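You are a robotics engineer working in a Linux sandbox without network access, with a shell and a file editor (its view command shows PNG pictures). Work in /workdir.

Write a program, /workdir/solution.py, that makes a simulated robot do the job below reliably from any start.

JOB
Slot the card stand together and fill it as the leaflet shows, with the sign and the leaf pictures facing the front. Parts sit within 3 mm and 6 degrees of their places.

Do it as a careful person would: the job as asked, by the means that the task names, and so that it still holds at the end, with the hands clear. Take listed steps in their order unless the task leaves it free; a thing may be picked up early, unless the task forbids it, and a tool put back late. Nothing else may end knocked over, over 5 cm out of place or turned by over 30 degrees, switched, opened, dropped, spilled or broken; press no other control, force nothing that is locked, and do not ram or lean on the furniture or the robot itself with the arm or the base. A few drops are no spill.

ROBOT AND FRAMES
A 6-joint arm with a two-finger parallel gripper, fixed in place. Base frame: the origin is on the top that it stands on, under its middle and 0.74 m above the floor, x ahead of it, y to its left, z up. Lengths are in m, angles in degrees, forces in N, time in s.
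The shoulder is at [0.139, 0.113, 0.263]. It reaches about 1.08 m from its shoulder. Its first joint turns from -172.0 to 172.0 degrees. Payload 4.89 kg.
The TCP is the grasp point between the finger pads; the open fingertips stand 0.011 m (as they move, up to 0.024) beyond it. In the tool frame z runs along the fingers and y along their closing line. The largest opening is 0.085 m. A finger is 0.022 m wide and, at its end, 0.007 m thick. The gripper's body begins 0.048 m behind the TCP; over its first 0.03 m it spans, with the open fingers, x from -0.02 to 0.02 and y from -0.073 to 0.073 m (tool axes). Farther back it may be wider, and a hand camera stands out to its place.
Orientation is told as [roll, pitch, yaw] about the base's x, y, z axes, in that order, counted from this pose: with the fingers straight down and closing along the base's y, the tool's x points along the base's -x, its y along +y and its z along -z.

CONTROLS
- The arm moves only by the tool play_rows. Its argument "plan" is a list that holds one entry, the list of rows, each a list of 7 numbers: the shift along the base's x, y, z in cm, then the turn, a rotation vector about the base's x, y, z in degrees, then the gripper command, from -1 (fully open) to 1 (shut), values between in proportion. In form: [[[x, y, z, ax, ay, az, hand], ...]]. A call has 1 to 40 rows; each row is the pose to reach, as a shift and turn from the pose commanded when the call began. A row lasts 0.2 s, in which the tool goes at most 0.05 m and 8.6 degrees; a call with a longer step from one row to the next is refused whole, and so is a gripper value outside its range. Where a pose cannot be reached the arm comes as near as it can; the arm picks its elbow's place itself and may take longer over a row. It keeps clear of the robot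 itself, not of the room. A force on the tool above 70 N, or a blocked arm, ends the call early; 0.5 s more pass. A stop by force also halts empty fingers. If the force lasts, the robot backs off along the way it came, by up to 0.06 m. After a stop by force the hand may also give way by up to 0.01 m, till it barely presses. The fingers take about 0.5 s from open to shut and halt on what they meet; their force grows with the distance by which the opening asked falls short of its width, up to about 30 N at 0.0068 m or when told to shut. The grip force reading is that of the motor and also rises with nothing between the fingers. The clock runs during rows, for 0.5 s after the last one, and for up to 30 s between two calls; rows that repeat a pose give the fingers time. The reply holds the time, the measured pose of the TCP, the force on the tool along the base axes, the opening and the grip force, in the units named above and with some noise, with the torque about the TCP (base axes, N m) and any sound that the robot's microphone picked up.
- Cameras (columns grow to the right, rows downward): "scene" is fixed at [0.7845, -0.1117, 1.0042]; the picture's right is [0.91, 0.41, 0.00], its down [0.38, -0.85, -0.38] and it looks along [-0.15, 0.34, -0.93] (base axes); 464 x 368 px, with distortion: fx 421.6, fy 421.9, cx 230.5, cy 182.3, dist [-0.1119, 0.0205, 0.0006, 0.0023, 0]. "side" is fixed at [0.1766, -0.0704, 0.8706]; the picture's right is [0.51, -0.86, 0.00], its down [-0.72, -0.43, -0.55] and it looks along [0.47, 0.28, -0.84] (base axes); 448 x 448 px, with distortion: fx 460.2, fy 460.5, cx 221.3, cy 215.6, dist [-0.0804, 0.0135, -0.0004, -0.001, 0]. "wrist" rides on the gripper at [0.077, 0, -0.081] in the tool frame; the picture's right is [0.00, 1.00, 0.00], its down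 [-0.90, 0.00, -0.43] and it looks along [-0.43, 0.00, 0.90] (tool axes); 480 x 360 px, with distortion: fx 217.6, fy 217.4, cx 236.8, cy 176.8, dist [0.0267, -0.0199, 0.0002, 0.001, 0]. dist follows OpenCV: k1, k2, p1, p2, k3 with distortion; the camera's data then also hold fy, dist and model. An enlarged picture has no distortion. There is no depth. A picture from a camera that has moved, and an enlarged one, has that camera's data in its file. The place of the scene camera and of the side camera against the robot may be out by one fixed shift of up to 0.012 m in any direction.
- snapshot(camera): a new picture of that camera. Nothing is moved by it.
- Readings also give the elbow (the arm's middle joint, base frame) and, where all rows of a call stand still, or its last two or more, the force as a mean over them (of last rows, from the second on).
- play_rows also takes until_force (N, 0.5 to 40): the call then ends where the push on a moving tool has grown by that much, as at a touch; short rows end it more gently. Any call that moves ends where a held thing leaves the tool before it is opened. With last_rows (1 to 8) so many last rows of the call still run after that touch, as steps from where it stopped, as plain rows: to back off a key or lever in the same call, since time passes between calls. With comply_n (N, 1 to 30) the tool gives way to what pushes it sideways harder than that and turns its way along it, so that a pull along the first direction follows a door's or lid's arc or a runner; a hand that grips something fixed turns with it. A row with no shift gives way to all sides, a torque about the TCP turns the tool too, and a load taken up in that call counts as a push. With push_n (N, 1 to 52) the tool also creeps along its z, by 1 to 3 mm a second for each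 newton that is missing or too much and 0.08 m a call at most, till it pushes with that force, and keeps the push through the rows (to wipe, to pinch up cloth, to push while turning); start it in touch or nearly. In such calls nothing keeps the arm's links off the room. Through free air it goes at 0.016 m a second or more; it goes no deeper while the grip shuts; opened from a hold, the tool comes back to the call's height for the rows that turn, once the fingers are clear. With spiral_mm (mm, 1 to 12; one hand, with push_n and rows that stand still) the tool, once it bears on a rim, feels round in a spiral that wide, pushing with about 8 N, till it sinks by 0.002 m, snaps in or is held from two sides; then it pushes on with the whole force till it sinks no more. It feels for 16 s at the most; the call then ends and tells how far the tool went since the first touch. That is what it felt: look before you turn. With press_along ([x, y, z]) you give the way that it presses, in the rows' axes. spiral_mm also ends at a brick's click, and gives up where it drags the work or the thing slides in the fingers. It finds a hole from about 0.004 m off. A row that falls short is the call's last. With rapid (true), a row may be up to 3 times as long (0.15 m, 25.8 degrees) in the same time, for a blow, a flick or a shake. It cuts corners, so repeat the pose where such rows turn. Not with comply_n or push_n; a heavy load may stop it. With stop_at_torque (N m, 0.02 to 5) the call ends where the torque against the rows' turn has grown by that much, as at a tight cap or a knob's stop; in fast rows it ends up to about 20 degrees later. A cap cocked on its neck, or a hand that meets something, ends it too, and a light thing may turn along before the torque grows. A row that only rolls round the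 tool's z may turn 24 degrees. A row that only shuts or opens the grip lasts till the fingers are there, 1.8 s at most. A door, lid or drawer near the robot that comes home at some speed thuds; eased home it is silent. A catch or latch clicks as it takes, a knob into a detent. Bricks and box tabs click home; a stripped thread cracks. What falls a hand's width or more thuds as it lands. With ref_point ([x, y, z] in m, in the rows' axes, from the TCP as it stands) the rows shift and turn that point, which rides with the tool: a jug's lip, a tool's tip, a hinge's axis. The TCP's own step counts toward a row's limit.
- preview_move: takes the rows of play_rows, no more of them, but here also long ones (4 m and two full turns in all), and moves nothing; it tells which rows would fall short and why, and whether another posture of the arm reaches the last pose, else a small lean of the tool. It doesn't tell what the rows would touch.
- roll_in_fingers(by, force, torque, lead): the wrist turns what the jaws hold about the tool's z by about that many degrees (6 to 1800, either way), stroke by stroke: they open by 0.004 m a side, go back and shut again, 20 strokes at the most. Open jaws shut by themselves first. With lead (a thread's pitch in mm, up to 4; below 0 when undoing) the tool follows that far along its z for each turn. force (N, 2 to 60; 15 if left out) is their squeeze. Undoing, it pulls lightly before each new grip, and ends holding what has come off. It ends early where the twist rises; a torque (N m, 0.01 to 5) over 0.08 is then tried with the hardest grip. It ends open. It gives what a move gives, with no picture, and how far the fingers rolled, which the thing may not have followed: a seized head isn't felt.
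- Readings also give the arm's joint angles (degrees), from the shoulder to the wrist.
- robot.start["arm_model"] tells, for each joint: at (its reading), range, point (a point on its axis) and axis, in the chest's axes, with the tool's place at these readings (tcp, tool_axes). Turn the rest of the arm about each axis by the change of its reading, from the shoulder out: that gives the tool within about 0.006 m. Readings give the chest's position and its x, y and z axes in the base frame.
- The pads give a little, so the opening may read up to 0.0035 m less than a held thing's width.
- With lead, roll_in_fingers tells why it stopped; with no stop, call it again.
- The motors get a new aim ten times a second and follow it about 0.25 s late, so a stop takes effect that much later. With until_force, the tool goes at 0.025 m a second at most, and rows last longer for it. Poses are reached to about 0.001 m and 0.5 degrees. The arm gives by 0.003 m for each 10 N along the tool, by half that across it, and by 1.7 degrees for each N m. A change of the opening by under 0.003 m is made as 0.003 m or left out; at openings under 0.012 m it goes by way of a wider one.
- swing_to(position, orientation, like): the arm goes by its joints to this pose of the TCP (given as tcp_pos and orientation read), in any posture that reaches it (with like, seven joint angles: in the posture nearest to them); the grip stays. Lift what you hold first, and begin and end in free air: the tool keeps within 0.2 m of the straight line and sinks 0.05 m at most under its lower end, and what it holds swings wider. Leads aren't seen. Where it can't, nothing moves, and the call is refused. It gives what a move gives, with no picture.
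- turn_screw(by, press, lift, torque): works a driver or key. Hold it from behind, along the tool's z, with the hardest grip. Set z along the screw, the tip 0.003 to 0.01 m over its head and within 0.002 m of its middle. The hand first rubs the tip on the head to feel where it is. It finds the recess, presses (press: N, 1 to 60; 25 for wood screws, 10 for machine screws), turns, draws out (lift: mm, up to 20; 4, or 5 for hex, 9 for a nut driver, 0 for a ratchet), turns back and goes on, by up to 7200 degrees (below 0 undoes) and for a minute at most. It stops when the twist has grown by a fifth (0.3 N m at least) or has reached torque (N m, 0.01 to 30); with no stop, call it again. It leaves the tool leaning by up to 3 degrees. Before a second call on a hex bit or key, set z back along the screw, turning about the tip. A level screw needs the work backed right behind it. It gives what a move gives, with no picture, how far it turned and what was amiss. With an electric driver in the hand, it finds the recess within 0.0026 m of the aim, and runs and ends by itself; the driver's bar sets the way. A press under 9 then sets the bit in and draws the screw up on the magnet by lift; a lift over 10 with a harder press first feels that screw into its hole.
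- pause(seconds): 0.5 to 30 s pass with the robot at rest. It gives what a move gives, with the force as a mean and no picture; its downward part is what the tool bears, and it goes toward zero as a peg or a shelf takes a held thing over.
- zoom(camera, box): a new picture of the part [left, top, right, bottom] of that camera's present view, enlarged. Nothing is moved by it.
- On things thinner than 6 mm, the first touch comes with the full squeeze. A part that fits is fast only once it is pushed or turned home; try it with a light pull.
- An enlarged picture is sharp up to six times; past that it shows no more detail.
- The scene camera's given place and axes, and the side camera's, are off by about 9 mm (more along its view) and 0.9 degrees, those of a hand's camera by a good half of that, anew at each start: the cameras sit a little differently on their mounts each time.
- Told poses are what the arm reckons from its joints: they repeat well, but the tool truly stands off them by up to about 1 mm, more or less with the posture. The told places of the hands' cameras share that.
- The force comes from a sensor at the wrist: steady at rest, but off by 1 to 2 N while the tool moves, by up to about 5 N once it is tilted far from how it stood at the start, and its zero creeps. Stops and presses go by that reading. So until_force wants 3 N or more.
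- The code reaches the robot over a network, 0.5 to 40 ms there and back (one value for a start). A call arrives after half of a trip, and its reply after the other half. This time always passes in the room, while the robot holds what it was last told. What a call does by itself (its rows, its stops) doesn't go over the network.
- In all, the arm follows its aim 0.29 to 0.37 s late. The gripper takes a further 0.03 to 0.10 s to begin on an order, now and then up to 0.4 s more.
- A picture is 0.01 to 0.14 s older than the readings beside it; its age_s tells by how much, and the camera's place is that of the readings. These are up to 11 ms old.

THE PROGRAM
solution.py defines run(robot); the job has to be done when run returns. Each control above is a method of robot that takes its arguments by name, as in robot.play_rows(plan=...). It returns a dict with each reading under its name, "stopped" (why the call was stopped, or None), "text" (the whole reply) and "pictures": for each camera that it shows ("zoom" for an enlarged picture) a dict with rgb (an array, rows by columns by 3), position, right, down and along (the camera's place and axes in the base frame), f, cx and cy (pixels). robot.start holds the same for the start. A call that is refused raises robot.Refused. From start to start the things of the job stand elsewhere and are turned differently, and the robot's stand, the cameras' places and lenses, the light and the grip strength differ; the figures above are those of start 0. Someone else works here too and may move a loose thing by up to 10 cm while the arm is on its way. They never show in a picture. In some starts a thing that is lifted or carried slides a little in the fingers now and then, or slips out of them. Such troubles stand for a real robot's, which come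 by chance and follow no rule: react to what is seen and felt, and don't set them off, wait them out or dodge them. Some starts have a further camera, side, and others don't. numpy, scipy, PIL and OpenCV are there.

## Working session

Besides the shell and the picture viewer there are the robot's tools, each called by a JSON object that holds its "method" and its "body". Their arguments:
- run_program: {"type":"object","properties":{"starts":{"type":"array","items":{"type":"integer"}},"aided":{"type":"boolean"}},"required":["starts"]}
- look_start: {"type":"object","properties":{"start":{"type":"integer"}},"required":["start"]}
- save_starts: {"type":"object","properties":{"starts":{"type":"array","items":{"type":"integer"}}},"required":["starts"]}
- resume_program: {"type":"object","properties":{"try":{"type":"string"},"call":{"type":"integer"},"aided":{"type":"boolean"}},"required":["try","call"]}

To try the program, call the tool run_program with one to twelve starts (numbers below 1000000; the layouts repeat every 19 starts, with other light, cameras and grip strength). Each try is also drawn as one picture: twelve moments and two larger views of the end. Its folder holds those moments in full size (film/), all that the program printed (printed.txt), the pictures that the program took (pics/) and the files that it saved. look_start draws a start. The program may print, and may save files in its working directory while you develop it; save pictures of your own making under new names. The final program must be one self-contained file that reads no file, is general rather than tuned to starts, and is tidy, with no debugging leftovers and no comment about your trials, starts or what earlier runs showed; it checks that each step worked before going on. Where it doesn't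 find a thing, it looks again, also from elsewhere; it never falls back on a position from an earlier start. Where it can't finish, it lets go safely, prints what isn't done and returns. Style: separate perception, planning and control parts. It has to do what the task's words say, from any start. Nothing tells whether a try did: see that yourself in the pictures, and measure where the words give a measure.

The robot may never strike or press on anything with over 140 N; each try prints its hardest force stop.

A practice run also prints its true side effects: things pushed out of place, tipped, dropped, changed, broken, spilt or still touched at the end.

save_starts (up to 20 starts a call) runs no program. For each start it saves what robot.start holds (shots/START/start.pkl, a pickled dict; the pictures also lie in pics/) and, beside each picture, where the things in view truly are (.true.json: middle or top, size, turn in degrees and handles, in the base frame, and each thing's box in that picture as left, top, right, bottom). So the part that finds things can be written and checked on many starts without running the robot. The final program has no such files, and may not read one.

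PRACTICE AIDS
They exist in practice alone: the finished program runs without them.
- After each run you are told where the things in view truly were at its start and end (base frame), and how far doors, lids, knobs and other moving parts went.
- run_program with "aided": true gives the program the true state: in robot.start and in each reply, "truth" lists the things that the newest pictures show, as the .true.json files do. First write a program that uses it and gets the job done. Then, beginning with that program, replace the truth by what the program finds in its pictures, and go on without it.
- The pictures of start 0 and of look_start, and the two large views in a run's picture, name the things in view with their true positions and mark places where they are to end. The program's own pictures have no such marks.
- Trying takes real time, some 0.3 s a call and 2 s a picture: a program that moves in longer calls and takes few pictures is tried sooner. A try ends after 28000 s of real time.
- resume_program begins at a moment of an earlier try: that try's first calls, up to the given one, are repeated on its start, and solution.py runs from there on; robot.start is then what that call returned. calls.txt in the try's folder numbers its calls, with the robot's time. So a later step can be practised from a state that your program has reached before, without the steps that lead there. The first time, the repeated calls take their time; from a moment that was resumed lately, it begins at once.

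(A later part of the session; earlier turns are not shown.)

```bash
cd /workdir; cat src/5_plan.py
```

```text
# ======================================================================================
# Planning
# ======================================================================================

class Kinematics:
    """The arm's joints, as told by the robot's own model of them."""
    TURNING = [0, 1, 3, 4, 5, 6]
    ELBOW_BEND = 14 * DEG, 154 * DEG
    WRIST_BEND = 20 * DEG, 160 * DEG

    def __init__(self, start):
        model = start["arm_model"]
        chest = pose(start["chest position"])
        chest[:3, :3] = np.array(start["chest axes"]).T
        self.zero = DEG * np.array(model["at"])[self.TURNING]
        self.limits = DEG * np.array(model["range"])[self.TURNING] + [3 * DEG, -3 * DEG]
        self.limits[2] = self.ELBOW_BEND
        self.most_roll = DEG * (model["range"][-1][1] - 1.5)
        self.limits[4:] = self.WRIST_BEND, (-np.inf, np.inf)
        self.points = apply(chest, model["point"])[self.TURNING]
        self.axes = unit(np.array(model["axis"])[self.TURNING] @ chest[:3, :3].T)
        self.tool = pose(start["tcp_pos"]) @ orientation_of(start)

    def forward(self, joints):
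        """The tool's pose, and a point on each joint's axis with that axis."""
        frame, points, axes = np.eye(4), [], []
        for point, axis, angle in zip(self.points, self.axes, joints - self.zero):
            points.append(apply(frame, point))
            axes.append(frame[:3, :3] @ axis)
            frame = frame @ pose(point, axis * angle) @ pose(-point)
        return frame @ self.tool, np.array(points), np.array(axes)

    def approximate(self, goal):
        """The joints that come nearest to a tool pose in the arm's working posture, and whether they get there.

        The last joint's limit is left aside.
        """
        joints = self.zero
        for _ in range(20):
            tool, points, axes = self.forward(joints)
            error = np.concatenate([goal[:3, 3] - tool[:3, 3], 0.3 * turn_of(goal @ inverse(tool))])
            there = np.linalg.norm(error) < 0.3 * MM
            if there:
                break
            slopes = np.hstack([np.cross(axes, tool[:3, 3] - points), 0.3 * axes]).T
            change = np.linalg.solve(slopes.T @ slopes + 1e-5 * np.eye(6), slopes.T @ error)
            joints = np.clip(joints + change / max(1, abs(change).max() / 0.5), *self.limits.T)
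        return np.append(joints[:5], (joints[5] + np.pi) % (2 * np.pi) - np.pi), there

    def solve(self, goal):
        """The joints that reach a tool pose within all their limits, or None."""
        joints, there = self.approximate(goal)
        return joints if there and abs(joints[5]) < self.most_roll else None

    def body(self, joints):
        """Centres and radii of balls that cover the forearm, the wrist and the hand's body."""
        tool, points, _ = self.forward(joints)
        elbow, wrist, bend, roll = points[2:]
        down = unit(roll - bend)
        links = [(elbow, wrist + 0.025 * unit(wrist - elbow), 0.042),
                 (wrist - 0.02 * unit(bend - wrist), bend, 0.043),
                 (bend - 0.02 * down, roll, 0.043),
                 (roll, apply(tool, [0, 0, -0.11]), 0.043),
                 (apply(tool, [0, 0, -0.11]), apply(tool, [0, 0, -0.085]), 0.038),
                 (apply(tool, [0.04, 0, -0.11]), apply(tool, [0.083, 0, -0.093]), 0.024)]
        centres, radii = [], []
        for start, end, radius in links:
            count = 2 + int(np.linalg.norm(end - start) / 0.025)
            centres.append(np.linspace(start, end, count))
            radii.append(np.full(count, radius))
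        return np.concatenate(centres), np.concatenate(radii)


def orientation_of(reading):
    turn = Rotation.from_euler("xyz", reading["orientation"], degrees=True).as_rotvec()
    return pose(turn=turn) @ FINGERS_DOWN


def hand_pose(position, yaw, lean=0.0):
    """The tool with its camera toward `yaw + 180 degrees`, its fingers leaning toward `yaw`."""
    return pose(position, [0, 0, yaw]) @ pose(turn=[0, -lean, 0]) @ FINGERS_DOWN


def viewpoint(target, distance, yaw, lean=0.0, above_axis=0.0):
    """The tool pose whose camera sees the target from that distance, by an angle above its axis."""
    tool = hand_pose([0, 0, 0], yaw, lean)
    slant = CAMERA_SLANT - above_axis
    sight = CAMERA_PLACE + distance * np.array([-np.sin(slant), 0, np.cos(slant)])
    return shifted(tool, target - apply(tool, sight))


def path_poses(start, waypoints, step, turn_step):
    """Poses along straight lines through the waypoints, no farther apart than the steps."""
    poses = []
    for goal in waypoints:
        distance, angle = gap(start, goal)
        count = int(np.ceil(max(distance / step, angle / turn_step, 1e-6)))
        poses += [blend(start, goal, k / count) for k in range(1, count + 1)]
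        start = goal
    return poses


def viewpoints(kinematics, target, heading, choices, above_axis=9 * DEG):
    """Those viewpoints that the arm reaches, out of (distance, yaw from heading, lean) in degrees."""
    tools = (viewpoint(target, distance, heading + yaw * DEG, lean * DEG, above_axis)
             for distance, yaw, lean in choices)
    return [tool for tool in tools if kinematics.solve(tool) is not None]


def lifted(kinematics, tool, height):
    """A tool pose raised to at least that height, or as far as the arm reaches."""
    tools = (raised(tool, lift) for lift in np.arange(height - tool[2, 3], 0, -8 * MM))
    return next((higher for higher in tools if kinematics.approximate(higher)[1]), tool)


def hand_outline(opening, load):
    """The outermost points of the hand and of its load, in the tool's frame."""
    return np.vstack([finger_hulls(opening).reshape(-1, 3), CAMERA_CORNER, load])


def route(kinematics, start, goal, outline, skyline):
    """Waypoints that lead up, across and down, turning the tool the way that the joints allow.

    The outline is given in the tool's frame. Its points cross at the heights that `skyline` gives them.
    """
    first, last = (kinematics.approximate(frame)[0] for frame in (start, goal))
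    waypoints = []
    for share in np.linspace(0, 1, max(5, int(gap(start, goal)[0] / (35 * MM)))):
        tool = blend(start, goal, share)
        if 0 < share < 1:
            tool[:3, :3] = kinematics.forward(first + share * (last - first))[0][:3, :3]
        waypoints.append(lifted(kinematics, tool, np.max(skyline(apply(tool, outline)) - outline @ tool[2, :3])))
    return waypoints + [goal]


# ======================================================================================
# Planning: grasps, and moves that stand a fallen part up
# ======================================================================================

STAND_OFF, HOVER, RELEASE = 60 * MM, 35 * MM, 10 * MM
LEANS, MOST_SLANT = np.array([0, 8, -8, 15, -15, 22, -22, 30, -30, 45, -45, 60, -60]) * DEG, 76 * DEG
POKES = [pose(turn=[roll, -lean, 0]) @ hand_pose([0, 0, 0], yaw)
         for roll, lean in DEG * np.array([(0, 0), (0, 12), (0, -12), (20, 0), (-20, 0), (0, 24), (0, 36), (0, 48)])
         for yaw in np.arange(0, 360, 30) * DEG]
OVERLAPS = np.array([3, 4.3, 5.3, 9, 14]) * MM
UPRIGHT = [np.eye(4)]
ON_END = [pose(turn=[0, way * np.pi / 2, 0]) for way in (-1, 1)]
FLAT = [pose(turn=[way * np.pi / 2, 0, 0]) for way in (-1, 1)]
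BOARD_CELL = 4 * MM
BOARD_CELLS = [np.arange(low, high, BOARD_CELL) for low, high in zip(BOARD_LOW, BOARD_HIGH)]


@dataclass(eq=False)
class Grasp:
    tool: np.ndarray  # in the part's frame
    width: float  # between the pads once they hold it
    opening: float  # between them on the way there

    @property
    def by_faces(self):
        return abs(self.tool[1, 1]) > 0.9


def pinch(site, width, leeway, yaw, lean):
    """The grasp that closes along a site's y, with a fingertip's corner down at the site's level."""
    tips = hand_pose([0, 0, FINGER_WIDTH / 2 * abs(np.sin(lean))], yaw, lean)
    return Grasp(backed_off(site @ tips, fingertip(width)), width, min(width + leeway, FULL_OPENING))


@lru_cache
def seat_grasps(kind):
    """Grasps by the faces from above, with which a part can go into the stand; the squarest first."""
    x, z = kind.pinch
    choices = grid(np.array([0, 8, 14, 19, 23, 26, 30]) * DEG, steps(36 * MM, 12 * MM), [0, np.pi])
    choices = choices[np.argsort(abs(choices) @ [1 / (8 * DEG), 1 / (14 * MM), 0.01])]
    grasps = (pinch(pose([x + offset, 0, z]), kind.size[1], 22 * MM, yaw, lean) for lean, offset, yaw in choices)
    return [grasp for grasp in grasps if grip_area(kind, grasp) > 200 * MM ** 2]


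def face_grasps(kind):
    """Grasps by the faces from all round the outline: deep ones, and shallow ones for narrow gaps."""
    rim = spread_out(kind.outline(1), 34)
    for depth, leeway in np.array([[18, 20], [8, 8]]) * MM:
        for point, outward in zip(rim.points * [1, 0, 1], rim.normals[:, 0]):
            site = pose_from(point - depth * outward, [0, 1, 0], outward)
            yield from (pinch(site, kind.size[1], leeway, yaw, lean) for lean in LEANS for yaw in (0, np.pi))


@lru_cache
def opposite_edges(kind):
    """Pairs of points across which the jaws reach: their middle, the way across, and the span."""
    rim, pairs = kind.outline(1), []
    points, normals = rim.points * [1, 0, 1], rim.normals[:, 0]
    for i, j in zip(*np.nonzero(np.triu(normals @ normals.T < -0.99))):
        span, middle = (points[i] - points[j]) @ normals[i], (points[i] + points[j]) / 2
        if (abs((points[i] - points[j]) @ rim.tangents[i]) < 3 * MM and 15 * MM < span < FULL_OPENING - 6 * MM
                and all(np.linalg.norm(middle - other) > 6 * MM for other, _, _ in pairs)):
            pairs.append((middle, normals[i], span))
    return pairs


def edge_grasps(kind, frame):
    """Grasps on opposite edges of a part that lies at this pose, square to it or nearer to level."""
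    up, thickness = frame[2, :3], kind.size[1]
    top = np.array([0, np.copysign(1, up[1]), 0])
    for middle, across, span in opposite_edges(kind):
        rising = across * np.copysign(1, across @ up)
        tilt = np.arctan2(rising @ up, top @ up)
        for roll in np.arange(0, min(tilt + 7 * DEG, 31 * DEG), 15 * DEG):
            closing, outward = np.cos(roll) * rising - np.sin(roll) * top, np.sin(roll) * rising + np.cos(roll) * top
            width = span * np.cos(roll) + thickness * np.sin(roll)
            shoulder = (thickness * top - span * rising) @ outward / 2
            for overlap, lean, yaw in itertools.product(OVERLAPS, LEANS, (0, np.pi)):
                site = pose_from(middle + (shoulder - overlap) * outward, closing, outward)
                yield pinch(site, width, 12 * MM, yaw, lean)


def grip_area(kind, grasp):
    """The lesser of the two pads' areas of contact."""
    cell = 1.5 * MM
    pad = grid(steps(FINGER_WIDTH / 2 - cell, cell), [grasp.width / 2 - 0.7 * MM],
               fingertip(grasp.width) - np.arange(cell / 2, 34 * MM, cell))
    return min((kind.shape.solid.clearance(apply(grasp.tool, pad * [1, side, 1])) < 0).sum()
               for side in (-1, 1)) * cell ** 2


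def slant(tool):
    """The angle of the fingers from straight down."""
    return np.arccos(np.clip(-tool[2, 2], -1, 1))


def tipping(kind, grasp, frame):
    """How hard a part that is left standing on the board is tipped as the opening fingers draw back."""
    tool = frame @ grasp.tool
    drawback = (fingertip(grasp.width) - fingertip(grasp.width + MM)) / MM
    height = (apply(tool, [0, 0, fingertip(grasp.width)]) - apply(frame, kind.corners))[:, 2].max()
    standing = abs(frame[2, 1]) < 0.5
    return standing * drawback * abs(tool[:3, 2] @ frame[:3, 1]) / max(height, 20 * MM) * PLY / kind.size[1]


class Room:
    """Tells where the arm can take or leave a part without touching anything else."""

    def __init__(self, kinematics, bench, part, *ignored):
        self.kinematics, self.bench, self.part, self.kind = kinematics, bench, part, part.kind
        self.things = bench.things(part, *ignored)
        self.leaflet = LEAFLET_ZONE.at(bench.mat)
        self.crossing = bench.top() + HOVER

    def above_floor(self, tool, *openings):
        return all(self.bench.altitudes(apply(tool, finger_hulls(opening)), -10 * MM).min() > 0.2 * MM
                   for opening in openings)

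    @staticmethod
    def hand_clear(tool, opening, things, margin=0.2 * MM):
        corners, points = finger_hulls(opening).reshape(-1, 3), apply(inverse(tool), things.points)
        near = points[((points > corners.min(0) - margin) & (points < corners.max(0) + margin)).all(1)]
        return (finger_solid(opening).clearance(near).min(initial=1) > margin
                and things.solid.clearance(apply(tool, corners)).min() > margin)

    def arm_room(self, joints, things):
        """How far the arm keeps off these things, the leaflet and whatever lies low on the table."""
        centres, radii = self.kinematics.body(joints)
        room = np.minimum(Solid.union([things.solid, self.leaflet]).clearance(centres),
                          centres[:, 2] - self.bench.floor - 25 * MM)
        return (room - radii).min()

    def arm_clear(self, tool, things):
        joints = self.kinematics.solve(tool)
        return joints is not None and self.arm_room(joints, things) > 3 * MM

    def allows(self, frame, grasp):
        """Whether the hand gets to and from the part at this pose, both with it and without it."""
        tool = frame @ grasp.tool
        everything = Shape.union([self.things, self.kind.shape.at(frame)])
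        away = backed_off(tool, STAND_OFF)
        empty = [backed_off(tool, share * STAND_OFF) for share in (0, 0.2, 0.5, 1)] + [raised(away, 50 * MM)]
        return (slant(tool) < MOST_SLANT and self.above_floor(tool, grasp.width, grasp.opening)
                and not any(np.less(gap(tool, tried), [radius, 10 * DEG]).all() for tried, radius in self.bench.foiled)
                and self.hand_clear(grasp.tool, grasp.opening, self.kind.shape, 2 * MM)
                and all(self.hand_clear(each, grasp.opening, everything) for each in empty)
                and all(self.hand_clear(raised(tool, lift * MM), grasp.width, self.things) for lift in (0, 20, 50))
                and all(self.arm_clear(each, everything) for each in (tool, away, raised(tool, HOVER))))

    def tolerates(self, tool):
        """Whether the arm still has room at a planned pose that has since been corrected."""
        return self.arm_room(self.kinematics.approximate(tool)[0], self.things) > -8 * MM

    def passes(self, frame, place, grasp):
        """Whether the part, and the hand that has it, get across from above one pose to above another."""
        held = inverse(grasp.tool)
        outline = hand_outline(grasp.width, apply(held, self.kind.corners))
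        start, goal = (raised(each @ grasp.tool, HOVER) for each in (frame, place))
        waypoints = route(self.kinematics, start, goal, outline, lambda _: self.crossing)
        return all(self.things.solid.clearance(apply(tool @ held, self.kind.shape.points[::3])).min() > 8 * MM
                   and self.hand_clear(tool, grasp.width, self.things)
                   for tool in path_poses(waypoints[0], waypoints[1:-1], 15 * MM, 10 * DEG))

    def seat_grasp(self, frame):
        """A grasp with which the part goes straight from this pose to its seat, or None."""
        above = raised(self.bench.base @ self.part.seat, self.kind.entry)
        return next((grasp for grasp in seat_grasps(self.kind)
                     if self.seats(grasp) and self.allows(frame, grasp) and self.passes(frame, above, grasp)), None)

    @lru_cache(maxsize=200)
    def seats(self, grasp):
        """Whether the hand can put the part in its seat with this grasp, and let go."""
        tool = self.bench.base @ self.part.seat @ grasp.tool
        return (self.hand_clear(tool, self.kind.size[1] + RELEASE, self.things)
                and all(self.arm_clear(raised(tool, lift), self.things) for lift in (0, self.kind.entry + HOVER)))

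    def resting(self, attitude, yaw=0.0):
        """The part's pose on the middle of the board, in the mat's frame."""
        turned = pose(turn=[0, 0, yaw]) @ pose(turn=turn_of(attitude)) @ pose(-self.kind.middle)
        return raised(turned, -apply(turned, self.kind.corners)[:, 2].min())

    @cached_property
    def leeway(self):
        """For each cell of the board, the distance to the nearest thing as seen from above."""
        cells = apply(self.bench.mat, grid(*BOARD_CELLS, [20 * MM]))
        distances, _ = KDTree(self.things.points[:, :2]).query(cells[:, :2])
        return (distances * (self.things.solid.clearance(cells) > 0)).reshape(len(BOARD_CELLS[0]), -1)

    @lru_cache(maxsize=20)
    def vacancies(self, attitude):
        """Poses at which the part, turned by this vector, has room on the board even if it topples.

        The roomy ones come first, in a mixed order so that the first few differ.
        """
        spots, frames, rooms = grid(*(cells[::2] for cells in BOARD_CELLS)), [], []
        for yaw in np.arange(0, 360, 30) * DEG:
            frame = self.resting(pose(turn=attitude), yaw)
            body = apply(frame, np.vstack([self.kind.shape.points[::3], face_points(self.kind)[0][::23]]))[:, :2]
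            toppled = np.outer([-1, 1], frame[:2, 1]) * apply(frame, self.kind.middle)[2]
            low, high = (spots + extreme(np.vstack([body, toppled]), 0) for extreme in (np.min, np.max))
            inset = np.minimum(low - BOARD_LOW, BOARD_HIGH - high).min(1)
            cells = np.round((spots[inset > 5 * MM, None] + body - BOARD_LOW) / BOARD_CELL).astype(int)
            rooms.append(np.minimum(self.leeway[cells[..., 0], cells[..., 1]].min(1), inset[inset > 5 * MM] + 5 * MM))
            frames += [self.bench.mat @ shifted(frame, [*spot, 0]) for spot in spots[inset > 5 * MM]]
        rooms = np.concatenate(rooms)
        merits = (rooms > 9 * MM) * (np.minimum(rooms, 25 * MM) + 3 * MM * np.random.default_rng(0).random(len(rooms)))
        return best_distinct(np.array(frames), merits, 140, 50 * MM, 20 * DEG)

    def on_board(self, attitude):
        return self.vacancies(tuple(turn_of(attitude)))

    def in_holders(self, attitude):
        """Poses at which the part stands in an empty holder of its kind."""
        frames = (frame @ pose(turn=[0, 0, yaw]) @ attitude for kind, frame in self.bench.holders
                  if kind is self.kind for yaw in (0, np.pi))
        points = self.kind.shape.points
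        return [frame for frame in frames if self.things.solid.clearance(apply(frame, points)).min() > 0]

    def options(self, frame, attitudes):
        """Pairs of a grasp at this pose and an attitude to leave the part in, the safest first."""
        rated = []
        for grasp in itertools.chain(face_grasps(self.kind), edge_grasps(self.kind, frame)):
            tool = frame @ grasp.tool
            ends = [(self.bench.mat @ self.resting(attitude), attitude) for attitude in attitudes
                    if max(slant(tool), slant(attitude @ grasp.tool)) < MOST_SLANT]
            ends = [(end, attitude) for end, attitude in ends if self.above_floor(end @ grasp.tool, grasp.width)]
            area = grip_area(self.kind, grasp) if ends and self.above_floor(tool, grasp.width) else 0
            if area > 18 * MM ** 2:
                lever = np.linalg.norm(apply(grasp.tool, [0, 0, fingertip(grasp.width)]) - self.kind.middle)
                cost = 8 * MM / np.sqrt(area) * (1.5 + lever / (40 * MM)) + slant(tool) ** 2
                rated += [(cost + slant(end @ grasp.tool) ** 2 + tipping(self.kind, grasp, end) ** 2, grasp, attitude)
                          for end, attitude in ends]
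        return ((grasp, attitude) for _, grasp, attitude in sorted(rated, key=lambda entry: entry[0])
                if self.allows(frame, grasp))

    def moves(self, frame, attitudes, places):
        """Pairs of a grasp at this pose and one of the places for an attitude, with no place twice."""
        offered = []
        for grasp, attitude in itertools.islice(self.options(frame, attitudes), 24):
            fresh = (place for place in places(attitude) if not any(np.allclose(place, other) for other in offered))
            for place in itertools.islice((place for place in fresh if self.allows(place, grasp)), 12):
                if self.passes(frame, place, grasp):
                    offered.append(place)
                    yield grasp, place

    def move(self, frame, attitudes, useful=lambda place: True, places=None):
        moves = itertools.islice(self.moves(frame, attitudes, places or self.on_board), 30)
        return next((move for move in moves if useful(move[1])), None)

    def stand_up(self, frame):
        """A move that leaves the part upright and ready to be taken to its seat, or None.

        A side hardly stands on its tapered tabs, so it goes into a holder where that can be done.
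        """
        return ((self.kind is SIDE and self.move(frame, UPRIGHT, self.seat_grasp, self.in_holders))
                or self.move(frame, UPRIGHT, self.seat_grasp))

    def rear_up(self, frame):
        """A move that stands the part up, or else on an end from which it can be stood up; or None."""
        return self.stand_up(frame) or self.move(frame, ON_END if self.kind.symmetric else ON_END[1:], self.stand_up)

    def progress(self, frame):
        """A move that rears the part up, or else makes that easier; or None."""
        def elsewhere(place):
            return np.linalg.norm(apply(place, self.kind.middle) - apply(frame, self.kind.middle)) > 50 * MM

        return (self.rear_up(frame) or self.move(frame, FLAT, self.rear_up)
                or self.move(frame, FLAT, elsewhere) or self.move(frame, [frame], elsewhere))

    def free_run(self, frame, direction):
        """How far the part can slide that way without meeting anything or nearing the board's rim."""
        shape, middle = self.kind.shape.at(frame), apply(frame, self.kind.middle)
        least = min(self.things.clearance(shape), 0) - 1.5 * MM
        inset = min(self.bench.insets(middle), 60 * MM) - 1 * MM
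        for distance in np.arange(4, 65, 4) * MM:
            if (self.things.clearance(shape.at(pose(distance * direction))) < least
                    or self.bench.insets(middle + distance * direction) < inset):
                return max(distance - 8 * MM, 0)
        return distance

    def slides(self, frame):
        """Shifts that the part has room for, those that bring it farthest into the open first."""
        points = apply(frame, self.kind.shape.points)
        directions = [self.bench.mat[:3, :2] @ [np.cos(turn), np.sin(turn)] for turn in np.arange(0, 360, 22.5) * DEG]
        shifts = [direction * self.free_run(frame, direction) for direction in directions]

        def gain(shift):
            room = np.minimum(self.things.solid.clearance(points + shift), self.bench.insets(points + shift))
            return np.minimum(room, 30 * MM).mean() + np.linalg.norm(shift) / 10

        return sorted((shift for shift in shifts if np.linalg.norm(shift) > 15 * MM), key=gain, reverse=True)

    def push(self, frame, shift):
        """The tool's poses before and after its shut fingers slide the part by that much, or None."""
        points, middle, along = apply(frame, self.kind.shape.points), apply(frame, self.kind.middle), unit(shift)
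        aside = abs((points - middle) @ np.cross(along, [0, 0, 1]))
        everything = Shape.union([self.things, self.kind.shape.at(frame)])
        for depth, slope, poke in itertools.product(np.array([5, 2, -1.5]) * MM, (0.3, -0.3), POKES):
            contact = points[(points @ (along + [0, 0, slope]) + (aside > 10 * MM)).argmin()]
            tool = self.bench.mat @ poke
            tip = np.append(apply(tool, [0, 0, fingertip(0)])[:2], apply(tool, finger_hulls(0))[..., 2].min())
            start = shifted(tool, contact - 20 * MM * along - [0, 0, depth] - tip)
            path = [shifted(start, share * (shift + 10 * MM * along)) for share in np.linspace(0, 1, 7)]
            descent = [raised(start, share * STAND_OFF) for share in (0, 0.25, 0.5, 1)]
            if (all(self.hand_clear(tool, 0, everything, 1.5 * MM) for tool in descent)
                    and all(self.above_floor(tool, 0) and self.hand_clear(tool, 0, self.things) for tool in path)
                    and all(self.arm_clear(tool, everything) for tool in (path[0], path[-1], descent[-1]))):
                return path[0], path[-1]
        return None

    def shove(self, frame):
        """A push after which the part can be grasped, or else one that brings it into the open; or None."""
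        fallback = None
        for shift in self.slides(frame):
            push = self.push(frame, shift)
            if push and any(self.options(shifted(frame, shift), FLAT)):
                return push
            fallback = fallback or push
        return fallback


def neighbours(bench, part, within):
    """The loose parts that are this close to a part, the nearest first."""
    shape = part.shape.at(part.pose)
    gaps = {other: shape.clearance(other.shape.at(other.pose)) for other in bench.parts
            if other is not part and other not in bench.placed and other.pose is not None}
    return sorted((other for other in gaps if gaps[other] < within), key=gaps.get)


def clearing_move(kinematics, bench, part, others):
    """A move that takes one of these other parts well away from a part: (thing, grasp, place), or None."""
    for other in others:
        room = Room(kinematics, bench, other)
        move = room.move(other.pose, UPRIGHT + FLAT, lambda place: gap(place, part.pose)[0] > 0.2)
        if move:
            return other, *move
    return None


def next_move(kinematics, bench, part):
    """What to move for a part that can't go straight to its seat: (thing, grasp, place), or None.

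    The thing is the part itself if the hand can get at it, or else the neighbour that is in the way.
    """
    def hinders(other):
        freed = Room(kinematics, bench, part, other)
        return freed.seat_grasp(part.pose) or freed.progress(part.pose)

    move = Room(kinematics, bench, part).progress(part.pose)
    if move:
        return part, *move
    return clearing_move(kinematics, bench, part, filter(hinders, neighbours(bench, part, 60 * MM)[:2]))


def stand_hinders(kinematics, bench, part):
    """Whether the arm would get at a part if the last few rails and boxes were off the stand again."""
    tallest = [other for other in bench.placed[-4:] if other.kind is not SIDE]
    return bool(tallest and Room(kinematics, bench, part, *tallest).progress(part.pose))


def unwedging(bench, part):
    """The turn that squares up a plate which hangs askew on the stand, and would lift the stand along."""
    frame, stand = part.pose, bench.frame().solid.at(bench.base)
    points = apply(frame, part.shape.points)
    touching = points[stand.clearance(points) < 2 * MM]
    if not len(touching) or abs(frame[2, 1]) > 0.25:
        return np.eye(4)
    tilt = (np.arctan2(frame[2, 0], frame[2, 2]) + np.pi / 4) % (np.pi / 2) - np.pi / 4
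    pivot = touching[touching[:, 2].argmax()]
    turn = pose(pivot, tilt * frame[:3, 1]) @ pose(-pivot)
    turned = apply(turn, points)
    free = min(stand.clearance(turned).min(), turned[:, 2].min() - bench.floor) > -2.5 * MM
    return turn if free else np.eye(4)


def way_out(bench, part, tool, width):
    """Waypoints by which the hand that has just closed on a part frees it and lifts it a little."""
    things, turn = bench.things(part), unwedging(bench, part)
    points, tool = apply(turn @ part.pose, part.shape.points[::2]), turn @ tool
    least = min(things.solid.clearance(points).min(), 0) - 1.5 * MM

    def clear(slide):
        path = np.vstack([np.linspace(0, slide, 6), slide + np.outer(np.arange(3, 48, 3) * MM, [0, 0, 1])])
        return (all(things.solid.clearance(points + shift).min() > least for shift in path)
                and (not slide.any() or Room.hand_clear(shifted(tool, slide), width, things)))

    slides = (np.array([distance * np.cos(heading), distance * np.sin(heading), 2 * MM])
              for distance, heading in grid(np.array([8, 15, 25, 40, 60, 90]) * MM, np.arange(0, 360, 22.5) * DEG))
    slid = shifted(tool, next(filter(clear, itertools.chain([np.zeros(3)], slides)), np.zeros(3)))
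    return tool, slid, raised(slid, HOLDER_HEIGHT + 8 * MM)
```

```bash
cd /workdir; sed -n 168,225p src/7_job.py; ./build.sh rec.py
```

```text
    def holds(self):
        return self.load is not None and -4 * MM < self.arm.width - self.grasp.width < 2.5 * MM

    def foiled(self, tool, reason, radius=8 * MM):
        """The setback at a tool pose near which no grasp shall be planned again."""
        self.bench.foiled.append((tool, radius))
        return Setback(reason)

    def approach(self, goal, near):
        """Go to a pose near the goal, and check that the arm got there."""
        self.go(near)
        if gap(self.arm.tool, near)[0] > 5 * MM:
            raise self.foiled(goal, "the arm fell short", 40 * MM)

    def pick(self, part, grasp):
        arm, goal = self.arm, part.pose @ grasp.tool
        arm.opening = grasp.opening
        self.approach(goal, backed_off(goal, STAND_OFF))
        views = [self.eyes.look_at(apply(part.pose, part.kind.corners))]
        fit = fit_resting(part.shape, part.pose, views, IN_A_HOLDER, self.bench.things(part).solid)
        if fit.support < 0.7:
            self.lose(part)
            raise self.foiled(goal, f"the {part.name} wasn't where it had been")
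        part.pose = fit.pose
        goal = part.pose @ grasp.tool
        arm.move(backed_off(goal, 45 * MM))
        if arm.feel(goal, 8, step=5 * MM) and gap(arm.tool, goal)[0] > 3 * MM:
            arm.move(backed_off(goal, STAND_OFF))
            self.lose(part)
            raise self.foiled(goal, f"the fingers met something at the {part.name}")
        arm.move(goal)
        arm.set_opening(0)
        held = inverse(arm.tool) @ part.pose
        self.load, self.grasp, self.held, self.refusals = part, grasp, pinched(held) if grasp.by_faces else held, 0
        if not self.holds():
            raise self.foiled(goal, f"the fingers missed the {part.name}")
        arm.move(*way_out(self.bench, part, arm.tool, grasp.width), step=8 * MM)

    def let_go(self):
        arm = self.arm
        arm.set_opening(min(max(arm.width, self.grasp.width) + RELEASE, FULL_OPENING))
        self.load = None
        arm.move(backed_off(arm.tool, STAND_OFF / 2), raised(backed_off(arm.tool, STAND_OFF / 2), STAND_OFF / 2))

    def measure_load(self):
        views = self.eyes.look_at_ends(self.load.shape.at(self.arm.tool @ self.held))
        fit = fit_held(self.load, self.held, views)
        if fit.support > 0.6 and (self.grasp.by_faces or gap(fit.pose, self.held)[1] > 3 * DEG):
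            self.held = fit.pose

    def close_in(self, goal):
        """Come to just above a pose in short moves, each of which takes out the error of the last."""
        for above in np.array([12, 7, 4, 2.5]) * MM:
            if self.arm.feel(raised(goal, above), 8, step=5 * MM):
                return

    def set_down(self, place):
        """Leave the load at this pose. Where it bears too high, as on a holder, try a little aside."""
2412 solution.py
```

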